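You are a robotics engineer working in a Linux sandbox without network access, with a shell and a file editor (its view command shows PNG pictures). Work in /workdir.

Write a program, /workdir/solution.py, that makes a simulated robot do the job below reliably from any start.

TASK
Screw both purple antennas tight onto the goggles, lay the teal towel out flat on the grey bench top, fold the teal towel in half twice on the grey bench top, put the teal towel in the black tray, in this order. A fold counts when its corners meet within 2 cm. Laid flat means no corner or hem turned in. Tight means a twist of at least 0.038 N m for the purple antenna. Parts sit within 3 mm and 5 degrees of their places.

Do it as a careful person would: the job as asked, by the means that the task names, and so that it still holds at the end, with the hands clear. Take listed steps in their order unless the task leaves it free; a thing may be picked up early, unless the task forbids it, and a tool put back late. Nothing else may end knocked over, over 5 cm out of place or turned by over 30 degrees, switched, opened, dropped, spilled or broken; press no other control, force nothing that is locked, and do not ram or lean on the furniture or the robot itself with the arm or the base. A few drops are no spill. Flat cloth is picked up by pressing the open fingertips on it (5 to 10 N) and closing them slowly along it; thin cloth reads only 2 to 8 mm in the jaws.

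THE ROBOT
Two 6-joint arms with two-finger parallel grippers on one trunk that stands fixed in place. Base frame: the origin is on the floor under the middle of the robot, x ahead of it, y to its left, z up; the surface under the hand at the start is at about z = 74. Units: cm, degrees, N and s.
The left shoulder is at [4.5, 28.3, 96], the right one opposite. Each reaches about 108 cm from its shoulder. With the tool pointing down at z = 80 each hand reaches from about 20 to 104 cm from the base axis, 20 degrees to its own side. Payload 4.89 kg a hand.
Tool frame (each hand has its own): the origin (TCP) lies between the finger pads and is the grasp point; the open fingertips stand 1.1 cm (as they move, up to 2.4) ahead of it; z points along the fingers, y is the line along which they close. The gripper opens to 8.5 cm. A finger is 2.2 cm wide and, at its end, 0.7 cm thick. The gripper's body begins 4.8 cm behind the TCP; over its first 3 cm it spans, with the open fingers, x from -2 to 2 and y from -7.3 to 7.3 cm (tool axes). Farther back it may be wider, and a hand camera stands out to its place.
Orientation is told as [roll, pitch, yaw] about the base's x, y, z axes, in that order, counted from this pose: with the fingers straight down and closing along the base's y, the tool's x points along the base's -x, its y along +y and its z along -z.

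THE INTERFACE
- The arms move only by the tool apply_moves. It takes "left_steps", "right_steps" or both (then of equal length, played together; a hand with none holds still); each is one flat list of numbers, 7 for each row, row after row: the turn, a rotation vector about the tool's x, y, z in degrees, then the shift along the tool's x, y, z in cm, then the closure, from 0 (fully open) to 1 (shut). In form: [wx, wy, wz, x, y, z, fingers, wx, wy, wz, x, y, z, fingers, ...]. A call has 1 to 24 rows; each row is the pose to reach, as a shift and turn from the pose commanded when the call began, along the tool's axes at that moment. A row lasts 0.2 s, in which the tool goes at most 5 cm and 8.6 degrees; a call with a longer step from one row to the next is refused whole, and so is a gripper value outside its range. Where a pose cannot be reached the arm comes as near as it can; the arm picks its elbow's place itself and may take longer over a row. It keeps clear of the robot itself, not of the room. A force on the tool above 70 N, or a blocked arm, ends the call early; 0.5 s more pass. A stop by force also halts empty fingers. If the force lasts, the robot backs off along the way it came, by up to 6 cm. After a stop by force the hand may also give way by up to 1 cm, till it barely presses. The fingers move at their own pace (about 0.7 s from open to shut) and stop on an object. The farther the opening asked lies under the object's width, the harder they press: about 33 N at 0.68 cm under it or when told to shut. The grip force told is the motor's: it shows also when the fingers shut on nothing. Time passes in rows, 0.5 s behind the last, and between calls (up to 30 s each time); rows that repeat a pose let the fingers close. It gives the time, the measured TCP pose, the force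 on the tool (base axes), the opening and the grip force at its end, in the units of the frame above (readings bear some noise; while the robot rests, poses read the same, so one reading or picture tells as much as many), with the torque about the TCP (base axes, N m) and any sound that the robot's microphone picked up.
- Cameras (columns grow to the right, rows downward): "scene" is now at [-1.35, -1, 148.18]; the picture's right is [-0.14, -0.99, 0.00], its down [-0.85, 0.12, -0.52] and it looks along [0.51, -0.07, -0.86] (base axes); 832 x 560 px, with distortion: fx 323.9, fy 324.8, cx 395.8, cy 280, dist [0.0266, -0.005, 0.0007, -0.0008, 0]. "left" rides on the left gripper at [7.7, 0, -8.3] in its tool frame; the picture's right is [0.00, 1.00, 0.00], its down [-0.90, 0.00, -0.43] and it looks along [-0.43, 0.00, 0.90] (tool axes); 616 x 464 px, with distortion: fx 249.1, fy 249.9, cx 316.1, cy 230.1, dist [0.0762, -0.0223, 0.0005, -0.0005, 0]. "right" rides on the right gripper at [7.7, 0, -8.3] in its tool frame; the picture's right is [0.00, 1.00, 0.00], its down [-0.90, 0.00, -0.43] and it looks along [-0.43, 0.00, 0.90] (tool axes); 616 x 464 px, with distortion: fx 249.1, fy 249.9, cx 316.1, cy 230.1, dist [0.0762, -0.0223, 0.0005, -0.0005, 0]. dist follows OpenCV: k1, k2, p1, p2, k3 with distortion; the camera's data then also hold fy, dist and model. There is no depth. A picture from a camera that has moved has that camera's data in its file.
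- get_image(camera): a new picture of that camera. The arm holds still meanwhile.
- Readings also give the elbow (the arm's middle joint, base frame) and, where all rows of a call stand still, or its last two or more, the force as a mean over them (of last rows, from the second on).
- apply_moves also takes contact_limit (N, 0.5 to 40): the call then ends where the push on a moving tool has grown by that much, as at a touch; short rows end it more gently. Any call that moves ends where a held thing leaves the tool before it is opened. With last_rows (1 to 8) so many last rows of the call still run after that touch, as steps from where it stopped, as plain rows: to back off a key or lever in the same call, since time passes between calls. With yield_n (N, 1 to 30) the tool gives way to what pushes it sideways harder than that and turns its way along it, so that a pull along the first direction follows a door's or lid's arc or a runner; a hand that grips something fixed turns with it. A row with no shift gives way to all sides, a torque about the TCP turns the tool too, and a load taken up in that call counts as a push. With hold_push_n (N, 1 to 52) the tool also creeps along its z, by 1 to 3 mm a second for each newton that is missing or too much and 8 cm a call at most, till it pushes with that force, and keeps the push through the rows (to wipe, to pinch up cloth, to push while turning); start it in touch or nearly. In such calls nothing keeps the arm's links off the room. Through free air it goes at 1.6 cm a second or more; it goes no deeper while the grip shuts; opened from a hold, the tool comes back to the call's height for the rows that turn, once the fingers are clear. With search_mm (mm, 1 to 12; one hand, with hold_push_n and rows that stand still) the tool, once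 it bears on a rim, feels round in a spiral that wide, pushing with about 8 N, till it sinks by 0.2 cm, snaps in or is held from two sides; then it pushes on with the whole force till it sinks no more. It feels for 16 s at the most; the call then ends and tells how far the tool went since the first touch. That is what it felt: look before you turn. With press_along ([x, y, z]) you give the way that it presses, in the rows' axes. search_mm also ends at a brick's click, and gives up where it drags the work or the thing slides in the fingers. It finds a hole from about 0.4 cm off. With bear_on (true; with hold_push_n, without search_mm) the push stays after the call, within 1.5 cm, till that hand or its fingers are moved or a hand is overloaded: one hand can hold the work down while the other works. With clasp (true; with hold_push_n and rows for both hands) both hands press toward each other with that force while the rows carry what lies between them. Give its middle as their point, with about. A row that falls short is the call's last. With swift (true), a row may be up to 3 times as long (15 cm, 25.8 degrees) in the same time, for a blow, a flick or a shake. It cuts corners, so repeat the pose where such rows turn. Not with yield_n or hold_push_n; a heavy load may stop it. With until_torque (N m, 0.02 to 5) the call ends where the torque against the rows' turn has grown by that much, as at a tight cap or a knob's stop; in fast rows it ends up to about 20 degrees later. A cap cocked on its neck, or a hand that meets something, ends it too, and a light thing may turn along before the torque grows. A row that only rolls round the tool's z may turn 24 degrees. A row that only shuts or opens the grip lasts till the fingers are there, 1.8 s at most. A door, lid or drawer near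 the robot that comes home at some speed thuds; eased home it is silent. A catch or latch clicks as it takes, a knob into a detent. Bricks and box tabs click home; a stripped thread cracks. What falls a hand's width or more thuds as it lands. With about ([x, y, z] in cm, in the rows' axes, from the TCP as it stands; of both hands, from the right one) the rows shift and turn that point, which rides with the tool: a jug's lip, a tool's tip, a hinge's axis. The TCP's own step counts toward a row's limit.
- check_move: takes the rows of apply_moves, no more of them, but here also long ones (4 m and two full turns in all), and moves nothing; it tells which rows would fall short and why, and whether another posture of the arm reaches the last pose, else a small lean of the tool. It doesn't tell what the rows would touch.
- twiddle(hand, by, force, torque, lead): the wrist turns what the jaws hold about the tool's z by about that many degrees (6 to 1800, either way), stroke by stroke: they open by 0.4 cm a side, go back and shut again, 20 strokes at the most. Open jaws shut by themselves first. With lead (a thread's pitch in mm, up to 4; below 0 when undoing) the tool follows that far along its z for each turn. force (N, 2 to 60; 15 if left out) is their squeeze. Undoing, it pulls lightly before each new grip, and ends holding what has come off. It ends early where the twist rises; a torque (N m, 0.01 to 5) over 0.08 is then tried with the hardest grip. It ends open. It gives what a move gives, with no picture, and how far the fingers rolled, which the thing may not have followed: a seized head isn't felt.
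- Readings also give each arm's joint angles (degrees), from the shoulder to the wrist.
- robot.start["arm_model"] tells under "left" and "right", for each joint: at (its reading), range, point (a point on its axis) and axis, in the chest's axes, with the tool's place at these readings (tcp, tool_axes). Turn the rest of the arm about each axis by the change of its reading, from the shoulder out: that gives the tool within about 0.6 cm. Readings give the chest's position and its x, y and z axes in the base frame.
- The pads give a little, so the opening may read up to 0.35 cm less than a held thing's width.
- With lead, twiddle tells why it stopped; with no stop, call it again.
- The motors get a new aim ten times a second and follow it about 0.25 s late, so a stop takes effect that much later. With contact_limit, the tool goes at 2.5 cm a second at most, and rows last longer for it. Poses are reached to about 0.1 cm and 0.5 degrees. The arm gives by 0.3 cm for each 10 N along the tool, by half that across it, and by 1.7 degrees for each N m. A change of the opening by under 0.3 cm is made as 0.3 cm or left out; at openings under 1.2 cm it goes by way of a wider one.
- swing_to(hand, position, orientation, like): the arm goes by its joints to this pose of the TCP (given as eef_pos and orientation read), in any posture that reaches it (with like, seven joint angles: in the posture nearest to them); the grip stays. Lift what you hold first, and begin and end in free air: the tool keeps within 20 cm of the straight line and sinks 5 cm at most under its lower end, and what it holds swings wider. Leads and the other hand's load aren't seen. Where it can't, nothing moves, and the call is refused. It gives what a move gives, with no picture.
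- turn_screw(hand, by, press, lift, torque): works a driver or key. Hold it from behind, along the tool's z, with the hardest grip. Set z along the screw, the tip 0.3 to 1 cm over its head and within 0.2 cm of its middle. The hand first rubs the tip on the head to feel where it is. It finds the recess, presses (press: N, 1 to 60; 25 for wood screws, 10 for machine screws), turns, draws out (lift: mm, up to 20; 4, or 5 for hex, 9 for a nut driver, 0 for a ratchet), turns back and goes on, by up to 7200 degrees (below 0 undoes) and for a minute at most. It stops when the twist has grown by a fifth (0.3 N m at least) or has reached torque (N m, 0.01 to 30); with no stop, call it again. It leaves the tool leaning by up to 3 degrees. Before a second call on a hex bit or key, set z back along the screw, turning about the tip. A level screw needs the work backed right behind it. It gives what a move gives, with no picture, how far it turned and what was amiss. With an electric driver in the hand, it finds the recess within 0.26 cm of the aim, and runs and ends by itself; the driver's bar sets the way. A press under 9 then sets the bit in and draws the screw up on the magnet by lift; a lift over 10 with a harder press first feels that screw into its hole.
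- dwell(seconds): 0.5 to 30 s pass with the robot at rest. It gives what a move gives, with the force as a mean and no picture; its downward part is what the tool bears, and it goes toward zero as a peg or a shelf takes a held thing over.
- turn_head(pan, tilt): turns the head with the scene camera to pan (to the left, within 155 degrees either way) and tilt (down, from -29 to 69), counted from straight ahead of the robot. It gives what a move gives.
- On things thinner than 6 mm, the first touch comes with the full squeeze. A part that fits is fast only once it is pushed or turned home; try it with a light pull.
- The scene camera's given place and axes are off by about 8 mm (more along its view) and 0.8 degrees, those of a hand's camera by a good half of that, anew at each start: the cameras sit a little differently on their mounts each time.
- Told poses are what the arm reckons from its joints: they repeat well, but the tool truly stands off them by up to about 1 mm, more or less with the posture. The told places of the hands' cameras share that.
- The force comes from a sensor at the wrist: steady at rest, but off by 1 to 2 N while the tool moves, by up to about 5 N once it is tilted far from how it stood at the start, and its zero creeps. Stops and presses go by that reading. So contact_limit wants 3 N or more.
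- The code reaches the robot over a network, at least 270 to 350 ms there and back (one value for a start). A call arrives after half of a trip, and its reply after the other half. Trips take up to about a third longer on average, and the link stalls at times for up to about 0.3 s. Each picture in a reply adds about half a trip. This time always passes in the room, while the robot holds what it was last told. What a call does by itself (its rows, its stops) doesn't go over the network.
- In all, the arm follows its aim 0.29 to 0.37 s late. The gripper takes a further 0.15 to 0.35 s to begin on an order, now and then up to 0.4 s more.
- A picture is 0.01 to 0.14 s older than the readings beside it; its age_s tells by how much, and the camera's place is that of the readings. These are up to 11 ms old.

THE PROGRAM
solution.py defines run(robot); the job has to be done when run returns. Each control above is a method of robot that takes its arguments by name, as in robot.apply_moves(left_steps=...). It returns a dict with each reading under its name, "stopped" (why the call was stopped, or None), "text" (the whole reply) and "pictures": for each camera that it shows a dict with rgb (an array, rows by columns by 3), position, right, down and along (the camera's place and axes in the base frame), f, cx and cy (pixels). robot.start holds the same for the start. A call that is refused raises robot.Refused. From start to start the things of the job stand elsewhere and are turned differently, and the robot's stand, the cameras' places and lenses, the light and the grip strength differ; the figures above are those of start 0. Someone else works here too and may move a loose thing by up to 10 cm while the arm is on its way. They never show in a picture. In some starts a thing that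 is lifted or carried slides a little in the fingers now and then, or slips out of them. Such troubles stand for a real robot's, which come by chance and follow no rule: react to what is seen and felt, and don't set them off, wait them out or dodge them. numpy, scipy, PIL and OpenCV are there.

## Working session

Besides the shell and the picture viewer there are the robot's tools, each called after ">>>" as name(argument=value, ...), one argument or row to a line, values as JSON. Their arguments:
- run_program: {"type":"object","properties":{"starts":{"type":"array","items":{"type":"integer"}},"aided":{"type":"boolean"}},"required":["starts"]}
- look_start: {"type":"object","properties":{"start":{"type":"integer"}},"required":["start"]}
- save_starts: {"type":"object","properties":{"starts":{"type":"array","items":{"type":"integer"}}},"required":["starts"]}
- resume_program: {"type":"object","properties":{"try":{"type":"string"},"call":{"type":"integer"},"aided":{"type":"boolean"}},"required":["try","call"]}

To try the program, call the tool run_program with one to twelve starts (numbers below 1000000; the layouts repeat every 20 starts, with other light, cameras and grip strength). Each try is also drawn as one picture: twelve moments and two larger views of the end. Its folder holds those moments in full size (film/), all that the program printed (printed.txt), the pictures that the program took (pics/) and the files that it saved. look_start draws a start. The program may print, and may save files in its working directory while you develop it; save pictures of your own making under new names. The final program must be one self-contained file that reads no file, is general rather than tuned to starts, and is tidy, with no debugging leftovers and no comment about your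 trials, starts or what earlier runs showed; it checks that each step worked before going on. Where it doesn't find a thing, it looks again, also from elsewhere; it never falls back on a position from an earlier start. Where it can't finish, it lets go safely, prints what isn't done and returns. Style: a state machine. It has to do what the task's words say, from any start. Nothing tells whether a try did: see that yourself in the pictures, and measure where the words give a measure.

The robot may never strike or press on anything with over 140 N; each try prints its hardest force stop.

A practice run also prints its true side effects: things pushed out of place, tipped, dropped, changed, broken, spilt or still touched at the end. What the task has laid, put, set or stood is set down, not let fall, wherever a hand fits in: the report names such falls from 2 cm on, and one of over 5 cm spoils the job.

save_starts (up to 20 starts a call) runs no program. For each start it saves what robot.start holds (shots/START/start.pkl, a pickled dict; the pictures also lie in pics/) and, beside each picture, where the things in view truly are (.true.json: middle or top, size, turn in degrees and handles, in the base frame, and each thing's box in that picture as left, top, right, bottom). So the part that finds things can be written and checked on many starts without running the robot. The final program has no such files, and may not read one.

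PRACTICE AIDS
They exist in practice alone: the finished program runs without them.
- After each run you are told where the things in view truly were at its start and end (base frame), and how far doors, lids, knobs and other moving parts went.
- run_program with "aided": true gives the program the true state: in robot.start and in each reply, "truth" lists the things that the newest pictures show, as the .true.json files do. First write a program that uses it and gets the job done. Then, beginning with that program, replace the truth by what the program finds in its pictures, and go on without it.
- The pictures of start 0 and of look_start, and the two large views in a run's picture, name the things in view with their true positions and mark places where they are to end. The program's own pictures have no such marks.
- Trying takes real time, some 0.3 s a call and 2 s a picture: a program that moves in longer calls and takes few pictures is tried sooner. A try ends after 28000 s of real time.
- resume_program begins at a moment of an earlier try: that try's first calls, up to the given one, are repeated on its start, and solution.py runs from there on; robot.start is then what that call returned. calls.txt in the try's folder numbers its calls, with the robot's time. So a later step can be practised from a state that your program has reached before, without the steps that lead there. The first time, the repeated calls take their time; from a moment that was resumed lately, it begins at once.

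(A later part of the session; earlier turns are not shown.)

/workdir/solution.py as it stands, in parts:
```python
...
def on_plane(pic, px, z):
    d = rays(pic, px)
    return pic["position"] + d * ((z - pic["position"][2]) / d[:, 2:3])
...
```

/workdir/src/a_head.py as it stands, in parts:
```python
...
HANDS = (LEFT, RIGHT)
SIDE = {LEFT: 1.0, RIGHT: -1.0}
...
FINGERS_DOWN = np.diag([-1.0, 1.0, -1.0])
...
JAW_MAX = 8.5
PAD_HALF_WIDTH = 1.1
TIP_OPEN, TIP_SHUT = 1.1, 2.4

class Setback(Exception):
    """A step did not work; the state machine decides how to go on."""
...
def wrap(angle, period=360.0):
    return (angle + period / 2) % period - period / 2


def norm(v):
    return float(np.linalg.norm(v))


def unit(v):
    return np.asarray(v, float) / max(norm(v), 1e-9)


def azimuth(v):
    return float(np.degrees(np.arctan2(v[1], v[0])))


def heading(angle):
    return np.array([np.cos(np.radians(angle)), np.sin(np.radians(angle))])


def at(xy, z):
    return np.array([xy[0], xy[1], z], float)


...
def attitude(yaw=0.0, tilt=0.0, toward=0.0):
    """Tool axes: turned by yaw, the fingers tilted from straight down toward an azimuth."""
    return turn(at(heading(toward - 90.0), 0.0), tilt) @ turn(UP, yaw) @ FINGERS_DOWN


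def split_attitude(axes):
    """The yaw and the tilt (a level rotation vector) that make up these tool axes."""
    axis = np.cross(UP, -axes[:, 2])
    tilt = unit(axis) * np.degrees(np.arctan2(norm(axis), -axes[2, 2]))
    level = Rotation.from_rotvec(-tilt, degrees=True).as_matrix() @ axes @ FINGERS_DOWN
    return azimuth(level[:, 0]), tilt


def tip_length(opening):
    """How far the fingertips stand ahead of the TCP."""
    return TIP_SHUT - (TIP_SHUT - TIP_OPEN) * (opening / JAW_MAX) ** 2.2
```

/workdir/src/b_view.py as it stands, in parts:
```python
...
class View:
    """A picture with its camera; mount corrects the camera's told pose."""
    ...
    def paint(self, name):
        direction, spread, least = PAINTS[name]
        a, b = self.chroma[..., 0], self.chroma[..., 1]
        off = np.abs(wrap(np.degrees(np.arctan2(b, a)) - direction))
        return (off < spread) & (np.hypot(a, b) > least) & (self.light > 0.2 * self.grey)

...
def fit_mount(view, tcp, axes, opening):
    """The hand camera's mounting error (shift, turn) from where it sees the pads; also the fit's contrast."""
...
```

View /workdir/v/a.png

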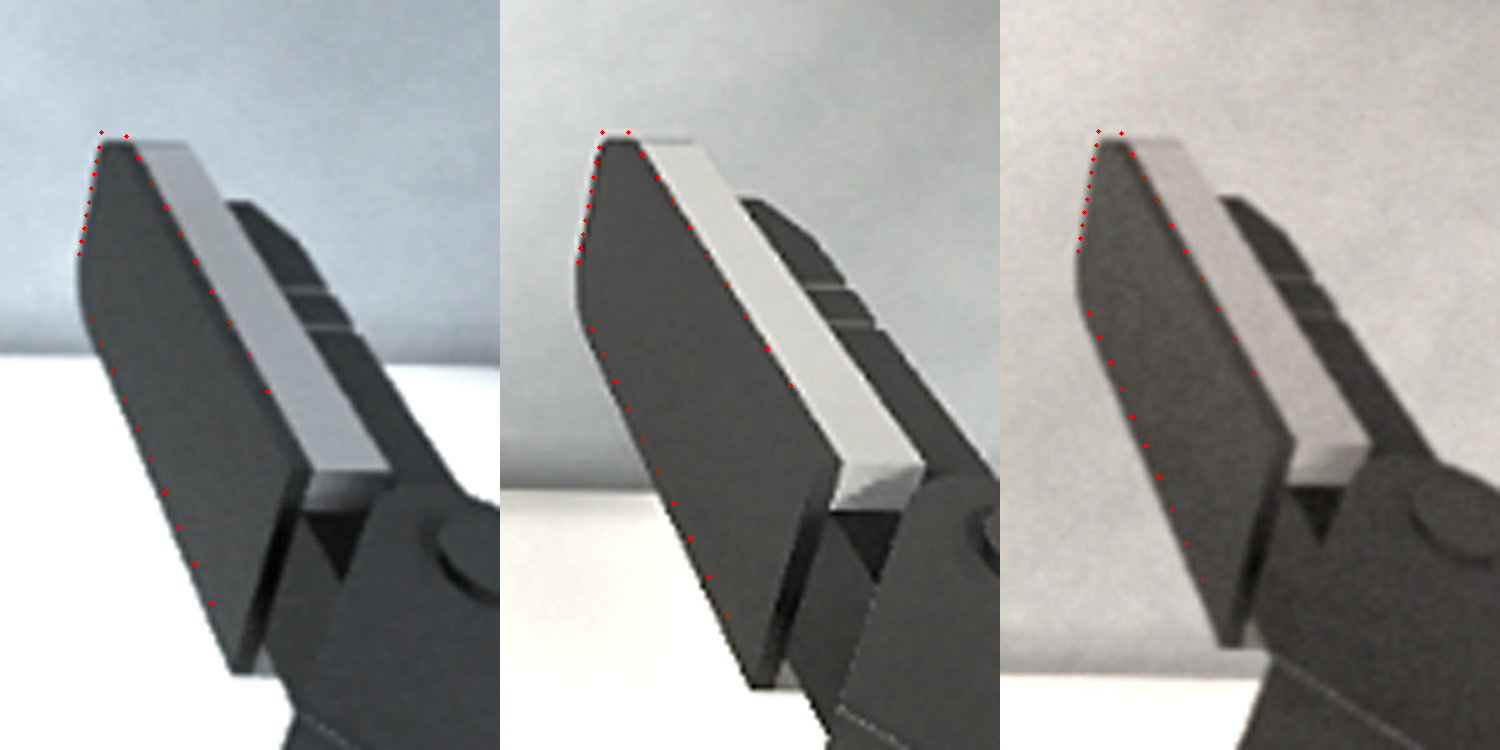

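```bash
cd /workdir; cat > src/c_arms.py <<'EOF'

# ---------------------------------------------------------------- the arms

class Pose:
    """A place and attitude of a TCP, with the jaws' opening."""

    def __init__(self, position, axes, opening):
        self.position, self.axes, self.opening = np.array(position, float), axes, float(opening)

    def but(self, position=None, axes=None, opening=None, shift=(0, 0, 0)):
        return Pose((self.position if position is None else np.array(position, float)) + shift,
                    self.axes if axes is None else axes, self.opening if opening is None else opening)


class Arms:
    """Moves the two hands between poses of the base frame and takes their pictures."""

    def __init__(self, robot):
        self.robot = robot
        self.reading = robot.dwell(seconds=0.5)
        self.aim = {hand: self.measured(hand) for hand in HANDS}
        self.mount = {}
        self.root = {hand: np.array(robot.start["arm_model"][hand]["point"][0][:2]) for hand in HANDS}

    def measured(self, hand, opening=None):
        axes = Rotation.from_euler("xyz", self.reading[hand + "_orientation"], degrees=True).as_matrix()
        return Pose(self.reading[hand + "_eef_pos"], axes @ FINGERS_DOWN,
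                    min(self.width(hand), JAW_MAX) if opening is None else opening)

    def width(self, hand):
        return self.reading[hand + "_gripper_width"]

    def force(self, hand):
        return np.array(self.reading[hand + "_ft_force"], float)

    def facing(self, hand, position):
        """The yaw at which the wrist stands in the middle of its range."""
        out = position[:2] - self.root[hand]
        return azimuth(out) + SIDE[hand] * np.degrees(np.arcsin(min(1.0, WRIST_OFFSET / norm(out))))

    def wrist_turn(self, hand, position, yaw):
        return wrap(yaw - self.facing(hand, position))

    def path(self, hand, goals, step=4.5, least=1):
        """Rows that lead from the present aim through these poses, the wrist staying within its range."""
        rows, start = [], self.aim[hand]
        for goal in goals if isinstance(goals, list) else [goals]:
            ends = []
            for pose in (start, goal):
                yaw, tilt = split_attitude(pose.axes)
                yaw = self.facing(hand, pose.position) + self.wrist_turn(hand, pose.position, yaw)
                ends.append(np.concatenate([pose.position, tilt[:2], [yaw, pose.opening]]))
            change = ends[1] - ends[0]
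            only_roll = norm(change[:3]) < 1e-6 and norm(change[3:5]) < 1e-6
            count = max(least, int(np.ceil(max(norm(change[:3]) / step, norm(change[3:6]) / (22 if only_roll else 7.6)))))
            for k in range(1, count + 1):
                q = ends[0] + change * k / count
                lean = Rotation.from_rotvec([q[3], q[4], 0], degrees=True).as_matrix()
                rows.append(Pose(q[:3], lean @ attitude(q[5]), goal.opening if least == 1 else q[6]))
            start = goal
        return rows

    def numbers(self, hand, rows):
        base, flat = self.aim[hand], []
        for row in rows:
            flat += [*Rotation.from_matrix(base.axes.T @ row.axes).as_rotvec(degrees=True),
                     *(base.axes.T @ (row.position - base.position)), np.clip(1 - row.opening / JAW_MAX, 0, 1)]
        return [float(value) for value in flat]

    def note(self, reply, hands=()):
        """Take in a reply; the named hands are aimed anew at where they stand."""
        self.reading = reply
        for hand in hands:
            self.aim[hand] = self.measured(hand, self.aim[hand].opening)
        return reply

    def play(self, paths, **options):
        """Play the hands' rows together; returns why they were stopped, or None."""
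        length = max(len(rows) for rows in paths.values())
        size = int(np.ceil(length / np.ceil(length / 24)))
        for first in range(0, length, size):
            part = {hand: [rows[min(k, len(rows) - 1)] for k in range(first, min(length, first + size))]
                    for hand, rows in paths.items()}
            steps = {hand + "_steps": self.numbers(hand, rows) for hand, rows in part.items()}
            reply = self.robot.apply_moves(**steps, **options)
            self.aim.update({hand: rows[-1] for hand, rows in part.items()})
            self.note(reply, part if reply["stopped"] or "hold_push_n" in options else ())
            if reply["stopped"]:
                return reply["stopped"]
        return None

    def miss(self, hand, pose):
        """How far the hand stands from a pose: cm, degrees."""
        now = self.measured(hand)
        return norm(now.position - pose.position), np.degrees(Rotation.from_matrix(now.axes.T @ pose.axes).magnitude())

    def move(self, goals, step=4.5, **options):
        """Move through free air; goals maps each hand to a pose or a list of poses."""
        stopped = self.play({hand: self.path(hand, goal, step) for hand, goal in goals.items()}, **options)
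        if stopped:
            raise Setback("a move was stopped: " + stopped)
        for hand in goals:
            distance, angle = self.miss(hand, self.aim[hand])
            if distance > 0.45 or angle > 1.5:
                self.note(self.robot.dwell(seconds=0.5), [hand])

    def settle(self, goals):
        """Stand at these poses exactly, whatever the last touch left in the arms' aim."""
        for _ in range(3):
            off = [hand for hand, pose in goals.items() if np.any(np.array(self.miss(hand, pose)) > (0.12, 0.6))]
            if not off:
                return
            self.note(self.robot.dwell(seconds=0.5), off)
            self.move({hand: goals[hand] for hand in off})
        if any(np.any(np.array(self.miss(hand, pose)) > (0.8, 3.0)) for hand, pose in goals.items()):
            raise Setback("a hand cannot reach its pose")

    def jaws(self, openings, rows=1):
        self.play({hand: self.path(hand, self.aim[hand].but(opening=width), least=rows)
                   for hand, width in openings.items()})

    def view(self, camera):
        return View(self.robot.get_image(camera=camera)["pictures"][camera], self.mount.get(camera))

EOF
sed -i 's/^TIP_OPEN, TIP_SHUT = 1.1, 2.4/TIP_OPEN, TIP_SHUT = 1.1, 2.4\nWRIST_OFFSET = 13.4/' src/a_head.py
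cat > src/d_cloth.py <<'EOF'

# ---------------------------------------------------------------- seeing the towel

def outline(view, z, spacing=0.1):
    """The towel's outline at height z, anticlockwise and evenly spaced; None if it is not in view."""
    mask = cv2.morphologyEx(view.paint("teal").astype(np.uint8), cv2.MORPH_CLOSE, np.ones((3, 3), np.uint8))
    mask = cv2.morphologyEx(mask, cv2.MORPH_OPEN, np.ones((2, 2), np.uint8))
    fine = cv2.resize(cv2.GaussianBlur(mask * 255, (0, 0), 0.7), None, fx=3, fy=3, interpolation=cv2.INTER_LINEAR)
    contours = cv2.findContours((fine > 127).astype(np.uint8), cv2.RETR_EXTERNAL, cv2.CHAIN_APPROX_NONE)[0]
    contours = [c for c in contours if cv2.contourArea(c) > 2000]
    if not contours:
        return None
    ring = view.on_plane((max(contours, key=cv2.contourArea)[:, 0] - 1.0) / 3, z)
    if cv2.contourArea(ring.astype(np.float32), oriented=True) < 0:
        ring = ring[::-1]
    ring = ndimage.gaussian_filter1d(ring, 2.0, axis=0, mode="wrap")
    arc = np.concatenate([[0], np.cumsum(np.minimum(np.linalg.norm(np.diff(ring, axis=0), axis=1), 2.0))])
    even = np.arange(0, arc[-1], spacing)
    return np.column_stack([np.interp(even, arc, ring[:, 0]), np.interp(even, arc, ring[:, 1])])


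class Corner:
    """A tip of the outline, with the directions of the two edges that leave it."""

    def __init__(self, tip, ahead, behind):
        self.tip, self.edges = tip, (ahead, behind)
        self.angle = (azimuth(behind) - azimuth(ahead)) % 360
        self.inward = heading(azimuth(ahead) + self.angle / 2)


def corner_at(ring, index, span=25):
    """The corner made by straight lines through the outline on either side of a point."""
    lines = []
    for way in (1, -1):
        points = ring[(index + way * np.arange(5, span)) % len(ring)]
        middle = points.mean(axis=0)
        direction = np.linalg.svd(points - middle, full_matrices=False)[2][0]
        lines.append((middle, direction * np.sign(direction @ (middle - ring[index]))))
    (p, u), (q, v) = lines
    tip = p + u * np.linalg.lstsq(np.column_stack([u, -v]), q - p, rcond=None)[0][0]
    return Corner(tip if norm(tip - ring[index]) < 0.5 else ring[index], u, v)


def corners_of(ring, chord=15, widest=140.0):
    """The outline's outward corners."""
    ahead, behind = np.roll(ring, -chord, axis=0) - ring, np.roll(ring, chord, axis=0) - ring
    angle = np.degrees(np.arctan2(behind[:, 1], behind[:, 0]) - np.arctan2(ahead[:, 1], ahead[:, 0])) % 360
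    peaks = np.flatnonzero((angle == ndimage.minimum_filter1d(angle, 2 * chord + 1, mode="wrap")) & (angle < widest))
    return [corner_at(ring, k) for k in peaks]

EOF
cat > dev/util.py <<'EOF'

# ---- dev helpers
import pickle, os
def things(r, name):
    return [o for o in r.get("truth", []) if o["name"] == name]
def log(*a):
    with open("log.txt", "a") as f: print(*a, file=f)
def brief(A, h):
    r = A.reading
    return "t %.1f %s %s F %s w %.2f gf %.1f %s" % (r["t"], r[h + "_eef_pos"], r[h + "_orientation"], r[h + "_ft_force"], r[h + "_gripper_width"], r[h + "_grasp_force"], (r["stopped"] or "")[:150])
def tw(A):
    t = things(A.reading, "teal towel")
    return (t[0]["own_corners"], t[0]["lies_open"], t[0]["top_z"]) if t else None
def calib(A, h):
    A.note(A.robot.dwell(seconds=0.5)); p = A.measured(h)
    A.mount[h], q = fit_mount(A.view(h), p.position, p.axes, A.width(h)); log("mount", h, A.mount[h].round(2), q)
def pinch(A, spots, w=3.5, push=7, rows=8):
    A.move({h: Pose(at(p, 82), attitude(y), w) for h, (p, y) in spots.items()})
    A.move({h: A.aim[h].but(at(p, 74 + tip_length(w) + 0.9)) for h, (p, y) in spots.items()}, step=2.5)
    A.play({h: [A.aim[h]] * 5 for h in spots}, hold_push_n=push)
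    for h in spots: log("  pressed", brief(A, h))
    A.play({h: A.path(h, A.aim[h].but(opening=0), least=rows) for h in spots}, hold_push_n=push)
    for h in spots: log("  closed", brief(A, h))
def easy_yaw(A, h, p, yaw):
    return yaw if abs(A.wrist_turn(h, at(p, 0), yaw)) < 140 else wrap(yaw + 180)
EOF
cat > dev/e7.py <<'EOF'
def run(robot):
    A = Arms(robot); L, R = HANDS
    s0 = robot.start
    t = things(s0, "teal towel")[0]; b = things(s0, "grey bench top")[0]["top"]; go = np.array(things(s0, "video goggles")[0]["centre"]); ho = np.array(things(s0, "antenna holder")[0]["centre"])
    calib(A, L); calib(A, R)
    mid = go * 0.6 + ho * 0.4
    A.move({L: Pose([50, 35, 105], attitude(), 8.5)})
    for yaw, tilt, tow, z, dx in ((0, 0, 0, 95, 0), (-90, 0, 0, 88, 3), (-90, 25, 0, 90, -5), (0, 25, 90, 88, 0), (90, 0, 0, 90, 3), (90, 20, -90, 97, 0)):
        A.move({R: Pose(at(mid[:2] + [dx, 0] + 5 * heading(yaw), z), attitude(yaw, tilt, tow), 8.5)}); A.note(robot.dwell(seconds=0.5)); A.view(R); log("BA", brief(A, R))
    A.move({R: Pose([45, -38, 100], attitude(), 8.5)})
    c = np.array(t["centre"]); C = np.array(t["own_corners"])
    k = np.argmax(np.linalg.norm(C[:, :2] - c[:2], axis=1))
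    d = unit((c - C[k])[:2]); p = C[k][:2] + 2.3 * d
    pinch(A, {L: (p, easy_yaw(A, L, p, azimuth(d)))})
    x0 = b[0] - 12; y0 = b[1] - 20
    a = A.aim[L]
    A.play({L: A.path(L, [a.but(at(p + [0, 4], 100)), a.but([x0, y0, 131]), a.but([x0, y0 + 8, 124]), a.but([x0, y0 + 40, 100]), a.but([x0, y0 + 62, 79])], 3.5)}); log(brief(A, L), tw(A))
    A.jaws({L: 5}); A.move({L: A.aim[L].but(shift=[0, 0, 14])})
    k = (k + 2) % 4
    variants = [(0.3, 0, 3.5, 0), (0.9, 0, 3.5, 0), (3.0, 0, 3.5, 0), (4.0, 0, 5, 0), (1.0, 0, 4, 90), (2.0, 0, 6, 90), (1.7, 0.8, 5.5, 45), (1.5, 0, 6, 0)]
    first = int(abs(go[0] * 10 + go[1] * 10)) % 8
    for n in range(6):
        vi = (first + 3 * n) % 8; s, side, w, phi = variants[vi]
        q = np.array(tw(A)[0][k])
        A.move({L: Pose(at(q[:2] + [0, 3], 84), attitude(60), 8.5)})
        ring = outline(A.view(L), 74.3)
        cs = sorted(corners_of(ring), key=lambda c: norm(c.tip - q[:2])); cn = cs[0]
        log("seen", cn.tip.round(2), q, "angle %.0f inward %.0f" % (cn.angle, azimuth(cn.inward)))
        if norm(cn.tip - q[:2]) > 1.5: cn = Corner(q[:2], heading(45), heading(135))
        n_ = heading(azimuth(cn.inward) + 90)
        p = cn.tip + s * cn.inward + side * n_
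        yaw = azimuth(cn.inward) - phi
        t0 = A.reading["t"]
        pinch(A, {L: (p, easy_yaw(A, L, p, yaw))}, w); w0 = A.width(L); A.view(L)
        a = A.aim[L]; st = A.play({L: A.path(L, a.but(shift=[0, 3, 8]), 2)})
        q2 = np.array(tw(A)[0][k]); m = A.measured(L)
        log("TRIAL", vi, variants[vi], "z0 %.1f ang %.0f w %.2f -> %.2f gf %.0f" % (q[2], cn.angle, w0, A.width(L), A.reading["left_grasp_force"]), "in hand", (m.axes.T @ (q2 - m.position)).round(1), "dt %.1f" % (A.reading["t"] - t0), st)
        A.view(L)
        A.play({L: A.path(L, [a.but(shift=[0, -1.0, 0.5])], 2)}); A.jaws({L: 4.0}, 4); A.move({L: A.aim[L].but(shift=[0, 0, 6])}); log("after", tw(A)[0][k])
EOF
cat > dev/build.sh <<'EOF'
#!/bin/bash
# build.sh experiment.py : library + dev helpers + experiment
cd /workdir; cat src/[a-y]_*.py dev/util.py dev/$1 > solution.py; python3 -m py_compile solution.py; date
EOF
chmod +x dev/build.sh; dev/build.sh e7.py
```

```text
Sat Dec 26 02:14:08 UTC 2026
```

>>> run_program(
  starts=[0,1,2,3,4,5,6,7,8,9,10,11],
  aided=true,
)

```text
start 0: the program ran to its end; ended at 193 s after 105 calls; force stops 0; side effects: none; picture: runs/008_start0/film.png
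truly, at the start (base frame, cm): video goggles middle [31.5, -10.3, 76.6], turned 123.0 degrees; purple antenna middle [56.8, -22.8, 74.8], turned 45.0 degrees; purple antenna middle [51.7, -28.4, 74.8], turned 152.0 degrees; teal towel middle [47.5, 4.2, 76.1], its own corners [[45.8, 6.1, 74.3], [38.9, -5.5, 74.7], [64.9, 5.4, 74.3], [40.1, 15.3, 75.2]], 32% lying open; grey bench top top [54.9, 26.0, 74.0], turned -90.0 degrees; black tray top [38.9, -41.8, 74.4], turned -90.0 degrees; antenna holder middle [48.9, -19.0, 74.9], turned -90.0 degrees; black tray middle [38.9, -41.8, 75.7], turned -90.0 degrees
truly, at the end (base frame, cm): video goggles middle [31.5, -10.3, 76.6], turned 123.0 degrees; purple antenna middle [56.8, -22.8, 74.8], turned 45.0 degrees; purple antenna middle [51.7, -28.4, 74.8], turned 152.0 degrees; teal towel middle [41.3, 40.4, 75.0], its own corners [[43.5, 14.0, 76.2], [47.0, 29.9, 74.3], [45.9, 67.5, 74.3], [39.5, 48.6, 74.3]], 43% lying open; grey bench top top [54.9, 26.0, 74.0], turned -90.0 degrees; black tray top [38.9, -41.8, 74.4], turned -90.0 degrees; black tray middle [38.9, -41.8, 75.7], turned -90.0 degrees; antenna holder middle [48.9, -19.0, 74.9], turned -90.0 degrees

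start 1: the program ran to its end; ended at 227 s after 106 calls; force stops 0; side effects: none; picture: runs/008_start1/film.png
truly, at the start (base frame, cm): video goggles middle [41.7, -35.2, 76.6], turned 88.0 degrees; purple antenna middle [50.4, -43.4, 74.8], turned 168.0 degrees; purple antenna middle [33.3, -27.5, 74.8], turned -95.0 degrees; teal towel middle [51.1, -10.5, 76.5], its own corners [[49.5, -8.0, 74.3], [43.7, -19.6, 74.9], [57.8, -6.9, 74.3], [43.0, 0.7, 74.3]], 24% lying open; grey bench top top [59.9, 11.0, 74.0], turned -90.0 degrees; black tray top [43.9, -56.8, 74.4], turned -90.0 degrees; antenna holder middle [53.9, -34.0, 74.9], turned -90.0 degrees; black tray middle [43.9, -56.8, 75.7], turned -90.0 degrees
truly, at the end (base frame, cm): video goggles middle [41.7, -35.2, 76.6], turned 88.0 degrees; purple antenna middle [50.4, -43.4, 74.8], turned 168.0 degrees; purple antenna middle [33.3, -27.5, 74.8], turned -95.0 degrees; teal towel middle [43.9, 25.4, 74.8], its own corners [[53.6, 13.3, 74.3], [30.8, 2.3, 74.8], [48.3, 34.6, 74.3], [44.5, 52.0, 74.4]], 53% lying open; grey bench top top [59.9, 11.0, 74.0], turned -90.0 degrees; black tray top [43.9, -56.8, 74.4], turned -90.0 degrees; antenna holder middle [53.9, -34.0, 74.9], turned -90.0 degrees; black tray middle [43.9, -56.8, 75.7], turned -90.0 degrees

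start 2: the program ran to its end; ended at 208 s after 105 calls; force stops 0; side effects: none; picture: runs/008_start2/film.png
truly, at the start (base frame, cm): video goggles middle [49.7, -9.7, 76.6], turned -178.0 degrees; purple antenna middle [64.6, -17.9, 74.8], turned 125.0 degrees; purple antenna middle [64.9, -11.2, 75.5], turned -130.0 degrees; teal towel middle [53.7, 11.9, 76.6], its own corners [[51.4, 15.5, 74.3], [46.9, 2.2, 74.9], [61.7, 16.2, 74.9], [45.5, 23.1, 74.3]], 24% lying open; grey bench top top [69.9, 31.0, 74.0], turned -90.0 degrees; black tray top [53.9, -36.8, 74.4], turned -90.0 degrees; black tray middle [53.9, -36.8, 75.7], turned -90.0 degrees; antenna holder middle [62.3, -10.2, 74.9], turned -90.0 degrees
truly, at the end (base frame, cm): video goggles middle [49.7, -9.7, 76.6], turned -178.0 degrees; purple antenna middle [64.6, -17.9, 74.8], turned 125.0 degrees; purple antenna middle [64.9, -11.2, 75.5], turned -130.0 degrees; teal towel middle [58.1, 44.1, 74.7], its own corners [[63.3, 37.0, 74.3], [56.6, 17.3, 74.3], [58.4, 53.4, 74.3], [57.3, 70.7, 74.5]], 63% lying open; grey bench top top [69.9, 31.0, 74.0], turned -90.0 degrees; black tray top [53.9, -36.8, 74.4], turned -90.0 degrees; black tray middle [53.9, -36.8, 75.7], turned -90.0 degrees; antenna holder middle [62.3, -10.2, 74.9], turned -90.0 degrees

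start 3: the program ran to its end; ended at 213 s after 105 calls; force stops 0; side effects: none; picture: runs/008_start3/film.png
truly, at the start (base frame, cm): video goggles middle [45.1, -24.2, 76.6], turned 64.0 degrees; purple antenna middle [64.5, -30.9, 74.8], turned -63.0 degrees; purple antenna middle [68.3, -25.8, 74.8], turned 150.0 degrees; teal towel middle [61.2, -1.1, 76.6], its own corners [[60.4, 1.2, 74.3], [52.7, -9.6, 74.7], [68.4, -9.6, 74.8], [55.0, 10.9, 76.0]], 23% lying open; grey bench top top [64.9, 16.0, 74.0], turned -90.0 degrees; black tray top [48.9, -51.8, 74.4], turned -90.0 degrees; antenna holder middle [58.9, -29.0, 74.9], turned -90.0 degrees; black tray middle [48.9, -51.8, 75.7], turned -90.0 degrees
truly, at the end (base frame, cm): video goggles middle [45.1, -24.2, 76.6], turned 64.0 degrees; purple antenna middle [64.5, -30.9, 74.8], turned -63.0 degrees; purple antenna middle [68.3, -25.8, 74.8], turned 150.0 degrees; teal towel middle [51.2, 29.9, 74.8], its own corners [[55.4, 20.3, 74.3], [46.7, 3.6, 75.0], [53.0, 39.3, 74.3], [52.5, 56.5, 74.8]], 64% lying open; grey bench top top [64.9, 16.0, 74.0], turned -90.0 degrees; black tray top [48.9, -51.8, 74.4], turned -90.0 degrees; black tray middle [48.9, -51.8, 75.7], turned -90.0 degrees; antenna holder middle [58.9, -29.0, 74.9], turned -90.0 degrees

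start 4: the program ran to its end; ended at 221 s after 106 calls; force stops 0; side effects: none; picture: runs/008_start4/film.png
truly, at the start (base frame, cm): video goggles middle [49.9, -23.1, 76.6], turned -72.0 degrees; purple antenna middle [71.1, -24.3, 74.8], turned -41.0 degrees; purple antenna middle [69.8, -29.9, 74.8], turned -108.0 degrees; teal towel middle [56.0, -4.2, 76.3], its own corners [[54.9, -2.5, 74.3], [50.1, -14.2, 74.3], [65.8, 0.5, 74.3], [46.8, 5.4, 74.3]], 26% lying open; grey bench top top [69.9, 16.0, 74.0], turned -90.0 degrees; black tray top [53.9, -51.8, 74.4], turned -90.0 degrees; black tray middle [53.9, -51.8, 75.7], turned -90.0 degrees; antenna holder middle [63.9, -29.0, 74.9], turned -90.0 degrees
truly, at the end (base frame, cm): video goggles middle [49.9, -23.1, 76.6], turned -72.0 degrees; purple antenna middle [71.1, -24.3, 74.8], turned -41.0 degrees; purple antenna middle [69.8, -29.9, 74.8], turned -108.0 degrees; teal towel middle [59.0, 24.4, 75.2], its own corners [[54.4, 14.7, 74.3], [61.0, -1.4, 74.3], [57.4, 36.1, 74.3], [52.2, 49.3, 75.4]], 44% lying open; grey bench top top [69.9, 16.0, 74.0], turned -90.0 degrees; black tray top [53.9, -51.8, 74.4], turned -90.0 degrees; black tray middle [53.9, -51.8, 75.7], turned -90.0 degrees; antenna holder middle [63.9, -29.0, 74.9], turned -90.0 degrees

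start 5: the program ran to its end; ended at 224 s after 105 calls; force stops 0; side effects: none; picture: runs/008_start5/film.png
truly, at the start (base frame, cm): video goggles middle [35.6, -13.6, 76.6], turned 94.0 degrees; purple antenna middle [55.2, -10.1, 74.8], turned 104.0 degrees; purple antenna middle [58.2, -19.3, 74.8], turned -164.0 degrees; teal towel middle [47.8, 11.7, 76.6], its own corners [[46.9, 13.9, 74.3], [39.9, 3.5, 74.6], [53.8, 2.7, 75.3], [40.9, 23.2, 74.3]], 24% lying open; grey bench top top [54.9, 26.0, 74.0], turned -90.0 degrees; black tray top [38.9, -41.8, 74.4], turned -90.0 degrees; antenna holder middle [48.9, -19.0, 74.9], turned -90.0 degrees; black tray middle [38.9, -41.8, 75.7], turned -90.0 degrees
truly, at the end (base frame, cm): video goggles middle [35.6, -13.6, 76.6], turned 94.0 degrees; purple antenna middle [55.2, -10.1, 74.8], turned 104.0 degrees; purple antenna middle [58.2, -19.3, 74.8], turned -164.0 degrees; teal towel middle [41.8, 42.1, 75.3], its own corners [[45.0, 38.6, 74.3], [32.8, 18.2, 74.3], [40.4, 49.9, 74.3], [39.5, 67.7, 76.0]], 42% lying open; grey bench top top [54.9, 26.0, 74.0], turned -90.0 degrees; black tray top [38.9, -41.8, 74.4], turned -90.0 degrees; black tray middle [38.9, -41.8, 75.7], turned -90.0 degrees; antenna holder middle [48.9, -19.0, 74.9], turned -90.0 degrees

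start 6: the program ran to its end; ended at 213 s after 105 calls; force stops 0; side effects: none; picture: runs/008_start6/film.png
truly, at the start (base frame, cm): video goggles middle [35.1, -13.2, 76.6], turned -1.0 degrees; purple antenna middle [56.4, -17.9, 74.8], turned -121.0 degrees; purple antenna middle [54.5, -13.9, 74.8], turned -132.0 degrees; teal towel middle [47.1, 2.4, 76.3], its own corners [[46.2, 4.3, 74.3], [39.3, -5.7, 74.6], [57.4, -4.8, 77.1], [40.4, 15.1, 74.3]], 24% lying open; grey bench top top [54.9, 26.0, 74.0], turned -90.0 degrees; black tray top [38.9, -41.8, 74.4], turned -90.0 degrees; antenna holder middle [48.9, -19.0, 74.9], turned -90.0 degrees; black tray middle [38.9, -41.8, 75.7], turned -90.0 degrees
truly, at the end (base frame, cm): video goggles middle [35.1, -13.2, 76.6], turned -1.0 degrees; purple antenna middle [56.4, -17.9, 74.8], turned -121.0 degrees; purple antenna middle [54.5, -13.9, 74.8], turned -132.0 degrees; teal towel middle [42.2, 41.3, 75.1], its own corners [[46.0, 37.2, 74.3], [38.2, 15.5, 74.3], [41.9, 49.4, 74.3], [39.8, 67.4, 74.3]], 50% lying open; grey bench top top [54.9, 26.0, 74.0], turned -90.0 degrees; black tray top [38.9, -41.8, 74.4], turned -90.0 degrees; black tray middle [38.9, -41.8, 75.7], turned -90.0 degrees; antenna holder middle [48.9, -19.0, 74.9], turned -90.0 degrees

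start 7: the program ran to its end; ended at 207 s after 105 calls; force stops 0; side effects: none; picture: runs/008_start7/film.png
truly, at the start (base frame, cm): video goggles middle [40.3, -16.4, 76.6], turned -66.0 degrees; purple antenna middle [61.2, -15.4, 74.8], turned -148.0 degrees; purple antenna middle [63.6, -30.1, 74.8], turned 36.0 degrees; teal towel middle [56.4, -2.0, 76.4], its own corners [[54.9, 0.9, 74.3], [48.9, -10.9, 75.0], [63.9, -0.2, 74.3], [48.6, 9.6, 74.3]], 24% lying open; grey bench top top [64.9, 21.0, 74.0], turned -90.0 degrees; black tray top [48.9, -46.8, 74.4], turned -90.0 degrees; antenna holder middle [58.9, -24.0, 74.9], turned -90.0 degrees; black tray middle [48.9, -46.8, 75.7], turned -90.0 degrees
truly, at the end (base frame, cm): video goggles middle [40.3, -16.4, 76.6], turned -66.0 degrees; purple antenna middle [61.2, -15.4, 74.8], turned -148.0 degrees; purple antenna middle [63.6, -30.1, 74.8], turned 36.0 degrees; teal towel middle [50.5, 35.0, 74.8], its own corners [[58.0, 29.1, 74.3], [43.9, 9.0, 74.3], [52.9, 42.4, 74.3], [51.2, 61.5, 74.7]], 61% lying open; black tray top [48.9, -46.8, 74.4], turned -90.0 degrees; black tray middle [48.9, -46.8, 75.7], turned -90.0 degrees; antenna holder middle [58.9, -24.0, 74.9], turned -90.0 degrees

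start 8: the program ran to its end; ended at 230 s after 105 calls; force stops 0; side effects: none; picture: runs/008_start8/film.png
truly, at the start (base frame, cm): video goggles middle [43.9, -14.4, 76.6], turned 91.0 degrees; purple antenna middle [68.0, -19.1, 74.8], turned -11.0 degrees; purple antenna middle [59.5, -23.6, 75.4], turned 4.0 degrees; teal towel middle [51.7, 3.7, 76.6], its own corners [[50.4, 6.2, 74.3], [44.9, -5.7, 74.4], [57.4, -6.0, 78.8], [44.0, 16.4, 74.3]], 24% lying open; grey bench top top [64.9, 26.0, 74.0], turned -90.0 degrees; black tray top [48.9, -41.8, 74.4], turned -90.0 degrees; black tray middle [48.9, -41.8, 75.7], turned -90.0 degrees; antenna holder middle [60.7, -17.4, 74.9], turned -88.0 degrees
truly, at the end (base frame, cm): video goggles middle [43.9, -14.4, 76.6], turned 91.0 degrees; purple antenna middle [68.0, -19.1, 74.8], turned -11.0 degrees; purple antenna middle [59.5, -23.6, 75.4], turned 4.0 degrees; teal towel middle [52.5, 40.0, 75.1], its own corners [[57.2, 34.7, 74.3], [49.6, 13.8, 74.3], [49.9, 45.8, 74.3], [51.0, 66.5, 74.5]], 52% lying open; grey bench top top [64.9, 26.0, 74.0], turned -90.0 degrees; black tray top [48.9, -41.8, 74.4], turned -90.0 degrees; black tray middle [48.9, -41.8, 75.7], turned -90.0 degrees; antenna holder middle [60.7, -17.4, 74.9], turned -88.0 degrees

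start 9: the program ran to its end; ended at 220 s after 105 calls; force stops 0; side effects: none; picture: runs/008_start9/film.png
truly, at the start (base frame, cm): video goggles middle [41.3, -12.8, 76.6], turned 125.0 degrees; purple antenna middle [65.5, -11.7, 74.8], turned -101.0 degrees; purple antenna middle [65.2, -23.1, 74.8], turned -47.0 degrees; teal towel middle [59.8, 7.8, 76.5], its own corners [[59.6, 10.8, 74.3], [50.8, 0.2, 74.6], [67.2, 10.9, 75.0], [56.1, 22.1, 74.3]], 24% lying open; grey bench top top [64.9, 26.0, 74.0], turned -90.0 degrees; black tray top [48.9, -41.8, 74.4], turned -90.0 degrees; antenna holder middle [58.9, -19.0, 74.9], turned -90.0 degrees; black tray middle [48.9, -41.8, 75.7], turned -90.0 degrees
truly, at the end (base frame, cm): video goggles middle [41.3, -12.8, 76.6], turned 125.0 degrees; purple antenna middle [65.5, -11.7, 74.8], turned -101.0 degrees; purple antenna middle [65.2, -23.1, 74.8], turned -47.0 degrees; teal towel middle [48.1, 40.5, 74.8], its own corners [[57.1, 26.9, 74.3], [32.0, 19.6, 76.1], [54.9, 46.5, 74.3], [50.9, 66.9, 74.3]], 54% lying open; grey bench top top [64.9, 26.0, 74.0], turned -90.0 degrees; black tray top [48.9, -41.8, 74.4], turned -90.0 degrees; black tray middle [48.9, -41.8, 75.7], turned -90.0 degrees; antenna holder middle [58.9, -19.0, 74.9], turned -90.0 degrees

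start 10: the program ran to its end; ended at 229 s after 106 calls; force stops 0; side effects: none; picture: runs/008_start10/film.png
truly, at the start (base frame, cm): video goggles middle [47.6, -18.3, 76.6], turned -73.0 degrees; purple antenna middle [70.5, -28.8, 74.8], turned 92.0 degrees; purple antenna middle [62.9, -32.0, 74.8], turned -2.0 degrees; teal towel middle [59.3, 8.0, 76.6], its own corners [[56.9, 11.1, 74.3], [52.6, -2.2, 74.7], [64.9, 13.5, 74.4], [52.4, 19.3, 74.3]], 25% lying open; grey bench top top [69.9, 21.0, 74.0], turned -90.0 degrees; black tray top [53.9, -46.8, 74.4], turned -90.0 degrees; antenna holder middle [63.9, -24.0, 74.9], turned -90.0 degrees; black tray middle [53.9, -46.8, 75.7], turned -90.0 degrees
truly, at the end (base frame, cm): video goggles middle [47.6, -18.3, 76.6], turned -73.0 degrees; purple antenna middle [70.5, -28.8, 74.8], turned 92.0 degrees; purple antenna middle [62.9, -32.0, 74.8], turned -2.0 degrees; teal towel middle [58.1, 32.6, 75.0], its own corners [[52.6, 25.4, 74.3], [58.7, 7.4, 74.3], [61.7, 33.1, 75.4], [53.8, 58.0, 76.5]], 48% lying open; grey bench top top [69.9, 21.0, 74.0], turned -90.0 degrees; black tray top [53.9, -46.8, 74.4], turned -90.0 degrees; black tray middle [53.9, -46.8, 75.7], turned -90.0 degrees; antenna holder middle [63.9, -24.0, 74.9], turned -90.0 degrees

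start 11: the program ran to its end; ended at 221 s after 106 calls; force stops 0; side effects: none; picture: runs/008_start11/film.png
truly, at the start (base frame, cm): video goggles middle [46.4, -28.5, 76.6], turned -39.0 degrees; purple antenna middle [67.4, -41.8, 74.8], turned 39.0 degrees; purple antenna middle [60.3, -33.3, 74.8], turned 178.0 degrees; teal towel middle [56.3, -2.4, 76.4], its own corners [[55.4, 1.5, 74.3], [49.9, -11.6, 74.5], [63.7, -10.6, 77.6], [49.2, 11.2, 74.3]], 25% lying open; grey bench top top [69.9, 11.0, 74.0], turned -90.0 degrees; black tray top [53.9, -56.8, 74.4], turned -90.0 degrees; antenna holder middle [63.9, -34.0, 74.9], turned -90.0 degrees; black tray middle [53.9, -56.8, 75.7], turned -90.0 degrees
truly, at the end (base frame, cm): video goggles middle [46.4, -28.5, 76.6], turned -39.0 degrees; purple antenna middle [67.4, -41.8, 74.8], turned 39.0 degrees; purple antenna middle [60.3, -33.3, 74.8], turned 178.0 degrees; teal towel middle [56.8, 20.6, 74.8], its own corners [[57.8, 16.5, 74.3], [57.0, -6.2, 74.3], [54.8, 28.7, 74.3], [56.9, 47.1, 74.5]], 66% lying open; grey bench top top [69.9, 11.0, 74.0], turned -90.0 degrees; black tray top [53.9, -56.8, 74.4], turned -90.0 degrees; antenna holder middle [63.9, -34.0, 74.9], turned -90.0 degrees; black tray middle [53.9, -56.8, 75.7], turned -90.0 degrees
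```

```bash
cd /workdir; cat runs/008*/log.txt | grep TRIAL | sort | cut -c6-170
```

```text
 0 (0.3, 0, 3.5, 0) z0 74.3 ang 88 w 0.41 -> 0.43 gf 6 in hand [ 0.2 -0.   2.1] dt 22.2 None
 0 (0.3, 0, 3.5, 0) z0 74.3 ang 95 w 0.40 -> 0.40 gf 33 in hand [ 0.8 -0.   1.4] dt 11.9 None
 0 (0.3, 0, 3.5, 0) z0 74.3 ang 96 w 0.33 -> 0.28 gf 7 in hand [1.1 0.  2.3] dt 16.7 None
 0 (0.3, 0, 3.5, 0) z0 74.3 ang 98 w 0.28 -> 0.28 gf 24 in hand [ 1.1 -0.   2.3] dt 13.8 None
 0 (0.3, 0, 3.5, 0) z0 74.3 ang 99 w 0.31 -> 0.31 gf 12 in hand [ 1.  -0.   2.3] dt 17.6 None
 0 (0.3, 0, 3.5, 0) z0 74.6 ang 95 w 0.36 -> 0.36 gf 26 in hand [ 0.9 -0.   2.3] dt 12.8 None
 0 (0.3, 0, 3.5, 0) z0 74.8 ang 92 w 0.51 -> 0.47 gf 6 in hand [0.2 0.1 2.2] dt 16.6 None
 0 (0.3, 0, 3.5, 0) z0 75.0 ang 107 w 0.43 -> 0.40 gf 5 in hand [0.8 0.  1.9] dt 17.0 None
 0 (0.3, 0, 3.5, 0) z0 75.0 ang 109 w 0.28 -> 0.21 gf 42 in hand [ 0.6 -0.1  1.3] dt 12.8 None
 0 (0.3, 0, 3.5, 0) z0 76.2 ang 67 w 0.48 -> 0.48 gf 36 in hand [0.8 0.1 2.1] dt 22.3 None
 1 (0.9, 0, 3.5, 0) z0 74.3 ang 82 w 0.00 -> 0.00 gf 19 in hand [2.8 0.1 6.7] dt 12.4 stopped in row 3 (left hand): the held thing left the tool; the commanded pose 
 1 (0.9, 0, 3.5, 0) z0 74.3 ang 82 w 0.00 -> 0.00 gf 3 in hand [ 4.2  0.2 10. ] dt 16.2 None
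 1 (0.9, 0, 3.5, 0) z0 74.3 ang 86 w 0.00 -> 0.00 gf 29 in hand [3.1 0.3 6.8] dt 12.4 stopped in row 4 (left hand): the held thing left the tool; the commanded pose 
 1 (0.9, 0, 3.5, 0) z0 74.3 ang 86 w 0.00 -> 0.00 gf 32 in hand [ 3.  -0.5  7. ] dt 12.1 stopped in row 4 (left hand): the held thing left the tool; the commanded po
 1 (0.9, 0, 3.5, 0) z0 74.8 ang 95 w 0.32 -> 0.29 gf 13 in hand [ 1.4 -0.   2.2] dt 16.9 None
 1 (0.9, 0, 3.5, 0) z0 75.9 ang 96 w 0.00 -> 0.00 gf 17 in hand [4.1 1.1 9.8] dt 12.8 None
 1 (0.9, 0, 3.5, 0) z0 76.7 ang 89 w 0.44 -> 0.44 gf 36 in hand [1.8 0.  1.1] dt 11.2 None
 2 (3.0, 0, 3.5, 0) z0 74.3 ang 79 w 0.00 -> 0.00 gf 19 in hand [5.1 0.3 7. ] dt 12.9 stopped in row 4 (left hand): the held thing left the tool; the commanded pose 
 2 (3.0, 0, 3.5, 0) z0 74.3 ang 79 w 0.16 -> 0.08 gf 0 in hand [5.  0.5 7.1] dt 15.4 stopped in row 4 (left hand): the held thing left the tool; the commanded pose i
 2 (3.0, 0, 3.5, 0) z0 74.3 ang 80 w 0.27 -> 0.09 gf 0 in hand [ 4.7 -0.3  7.1] dt 16.4 stopped in row 4 (left hand): the held thing left the tool; the commanded pos
 2 (3.0, 0, 3.5, 0) z0 74.3 ang 82 w 0.20 -> 0.05 gf 0 in hand [4.7 0.3 6.7] dt 15.5 stopped in row 3 (left hand): the held thing left the tool; the commanded pose i
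 2 (3.0, 0, 3.5, 0) z0 74.6 ang 80 w 0.00 -> 0.00 gf 34 in hand [4.7 0.3 6.5] dt 12.3 stopped in row 3 (left hand): the held thing left the tool; the commanded pose 
 2 (3.0, 0, 3.5, 0) z0 74.9 ang 80 w 0.00 -> 0.00 gf 34 in hand [4.5 0.8 6.5] dt 12.5 stopped in row 4 (left hand): the held thing left the tool; the commanded pose 
 2 (3.0, 0, 3.5, 0) z0 75.2 ang 60 w 0.61 -> 0.44 gf 21 in hand [ 2.9 -1.2  3.6] dt 16.5 None
 2 (3.0, 0, 3.5, 0) z0 76.0 ang 67 w 0.53 -> 0.48 gf 33 in hand [3.5 0.3 1.7] dt 12.7 None
 2 (3.0, 0, 3.5, 0) z0 78.7 ang 106 w 0.49 -> 0.43 gf 7 in hand [-0.7  0.   0.7] dt 16.6 None
 3 (4.0, 0, 5, 0) z0 74.3 ang 87 w 0.40 -> 0.35 gf 24 in hand [3.4 0.2 0.9] dt 12.2 None
 3 (4.0, 0, 5, 0) z0 74.3 ang 87 w 0.65 -> 0.39 gf 40 in hand [ 3.5 -0.2  0.3] dt 16.1 None
 3 (4.0, 0, 5, 0) z0 74.3 ang 91 w 0.68 -> 0.60 gf 3 in hand [ 3.4 -0.   0.5] dt 17.9 None
 3 (4.0, 0, 5, 0) z0 74.4 ang 80 w 0.44 -> 0.44 gf 25 in hand [3.3 0.1 0.5] dt 12.7 None
 3 (4.0, 0, 5, 0) z0 74.4 ang 92 w 0.69 -> 0.60 gf 4 in hand [ 3.2 -0.1  0.7] dt 15.9 None
 3 (4.0, 0, 5, 0) z0 74.8 ang 96 w 0.70 -> 0.39 gf 36 in hand [3.7 0.4 1.5] dt 17.6 None
 3 (4.0, 0, 5, 0) z0 74.8 ang 99 w 0.39 -> 0.39 gf 42 in hand [3.8 0.  2.6] dt 14.0 None
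 3 (4.0, 0, 5, 0) z0 74.9 ang 84 w 0.68 -> 0.68 gf 5 in hand [4.  0.9 0.3] dt 16.3 None
 3 (4.0, 0, 5, 0) z0 75.6 ang 88 w 0.76 -> 0.68 gf 4 in hand [ 4.2 -1.1  4.1] dt 16.7 None
 3 (4.0, 0, 5, 0) z0 76.0 ang 79 w 0.68 -> 0.64 gf 10 in hand [ 3.  -0.5 -0.1] dt 17.7 None
 4 (1.0, 0, 4, 90) z0 74.3 ang 82 w 0.51 -> 0.48 gf 3 in hand [-0.  -0.1  2.4] dt 17.5 None
 4 (1.0, 0, 4, 90) z0 74.3 ang 83 w 0.47 -> 0.31 gf 40 in hand [ 0.  -0.   2.4] dt 18.3 None
 4 (1.0, 0, 4, 90) z0 74.3 ang 87 w 0.00 -> 0.00 gf 26 in hand [ 0.7 -3.2  6.6] dt 10.9 stopped in row 3 (left hand): the held thing left the tool; the commanded pos
 4 (1.0, 0, 4, 90) z0 74.3 ang 87 w 0.72 -> 0.29 gf 21 in hand [-1.  -0.   1.2] dt 18.5 None
 4 (1.0, 0, 4, 90) z0 74.3 ang 91 w 0.23 -> 0.23 gf 42 in hand [0.4 0.1 1.9] dt 13.4 None
 4 (1.0, 0, 4, 90) z0 74.4 ang 81 w 0.31 -> 0.31 gf 36 in hand [ 0.2 -0.1  2.3] dt 13.0 None
 4 (1.0, 0, 4, 90) z0 74.4 ang 93 w 0.48 -> 0.44 gf 5 in hand [ 0.  -0.   2.3] dt 16.8 None
 4 (1.0, 0, 4, 90) z0 74.6 ang 90 w 0.24 -> 0.24 gf 43 in hand [ 0.1 -0.   1.8] dt 12.4 None
 4 (1.0, 0, 4, 90) z0 75.7 ang 76 w 0.60 -> 0.48 gf 4 in hand [-0.4 -0.   0.7] dt 17.7 None
 4 (1.0, 0, 4, 90) z0 75.9 ang 90 w 0.68 -> 0.65 gf 6 in hand [0.4 0.  2.7] dt 16.6 None
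 5 (2.0, 0, 6, 90) z0 74.3 ang 80 w 0.72 -> 0.45 gf 25 in hand [ 0.2 -0.1  2.4] dt 18.6 None
 5 (2.0, 0, 6, 90) z0 74.3 ang 81 w 0.68 -> 0.65 gf 4 in hand [ 0.3 -0.2  2.3] dt 18.7 None
 5 (2.0, 0, 6, 90) z0 74.3 ang 92 w 0.44 -> 0.39 gf 37 in hand [ 0.  -0.   2.3] dt 14.9 None
 5 (2.0, 0, 6, 90) z0 74.5 ang 80 w 0.60 -> 0.60 gf 34 in hand [ 0.1 -0.   1.8] dt 14.5 None
 5 (2.0, 0, 6, 90) z0 74.7 ang 77 w 0.84 -> 0.72 gf 2 in hand [-0.1  0.1 -0.4] dt 19.2 None
 5 (2.0, 0, 6, 90) z0 74.7 ang 81 w 0.60 -> 0.60 gf 18 in hand [ 0.3 -0.   1.4] dt 18.4 None
 5 (2.0, 0, 6, 90) z0 75.1 ang 75 w 0.36 -> 0.36 gf 33 in hand [ 0.2 -0.1  1.8] dt 13.4 None
 5 (2.0, 0, 6, 90) z0 77.1 ang 46 w 0.88 -> 0.84 gf 31 in hand [0.5 0.1 0.3] dt 15.2 None
 5 (2.0, 0, 6, 90) z0 78.8 ang 90 w 0.43 -> 0.43 gf 28 in hand [ 2.5 -1.8  3.5] dt 13.3 None
 6 (1.7, 0.8, 5.5, 45) z0 74.3 ang 78 w 0.64 -> 0.40 gf 25 in hand [ 0.8 -0.1  2.3] dt 16.0 None
 6 (1.7, 0.8, 5.5, 45) z0 74.3 ang 78 w 0.68 -> 0.45 gf 25 in hand [ 0.7 -0.1  2.2] dt 17.9 None
 6 (1.7, 0.8, 5.5, 45) z0 74.3 ang 78 w 0.73 -> 0.60 gf 4 in hand [ 0.5 -0.1  2.3] dt 17.8 None
 6 (1.7, 0.8, 5.5, 45) z0 74.3 ang 82 w 0.75 -> 0.60 gf 5 in hand [ 0.8 -0.1  2.3] dt 18.6 None
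 6 (1.7, 0.8, 5.5, 45) z0 74.4 ang 80 w 0.84 -> 0.39 gf 23 in hand [ 0.6 -0.1  2. ] dt 16.6 None
 6 (1.7, 0.8, 5.5, 45) z0 74.6 ang 82 w 0.86 -> 0.39 gf 36 in hand [ 0.9 -0.1  2. ] dt 16.8 None
 6 (1.7, 0.8, 5.5, 45) z0 76.2 ang 78 w 0.28 -> 0.28 gf 36 in hand [ 0.4 -0.  -1.4] dt 13.6 None
 7 (1.5, 0, 6, 0) z0 74.3 ang 104 w 0.60 -> 0.57 gf 4 in hand [ 1.6 -0.   2.2] dt 17.5 None
 7 (1.5, 0, 6, 0) z0 74.3 ang 105 w 0.64 -> 0.60 gf 5 in hand [ 2.2 -0.1  1.6] dt 16.6 None
 7 (1.5, 0, 6, 0) z0 74.3 ang 105 w 0.66 -> 0.62 gf 4 in hand [2.2 0.3 1.4] dt 16.2 None
 7 (1.5, 0, 6, 0) z0 74.3 ang 93 w 0.35 -> 0.35 gf 23 in hand [ 0.8 -0.   2.2] dt 13.4 None
 7 (1.5, 0, 6, 0) z0 74.3 ang 96 w 0.43 -> 0.43 gf 33 in hand [ 1.6 -0.1  0.4] dt 13.7 None
 7 (1.5, 0, 6, 0) z0 74.6 ang 94 w 0.68 -> 0.40 gf 25 in hand [1.6 0.1 1. ] dt 17.0 None
 7 (1.5, 0, 6, 0) z0 74.7 ang 89 w 0.40 -> 0.40 gf 20 in hand [1. 0. 2.] dt 13.7 None
 7 (1.5, 0, 6, 0) z0 74.9 ang 107 w 0.39 -> 0.39 gf 40 in hand [ 1.4 -0.1  0.3] dt 14.0 None
 7 (1.5, 0, 6, 0) z0 75.3 ang 110 w 0.40 -> 0.40 gf 35 in hand [ 1.7 -0.   0.3] dt 12.7 None
 7 (1.5, 0, 6, 0) z0 78.1 ang 90 w 0.73 -> 0.27 gf 30 in hand [ 4.5 -2.6  1.4] dt 17.1 None
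```

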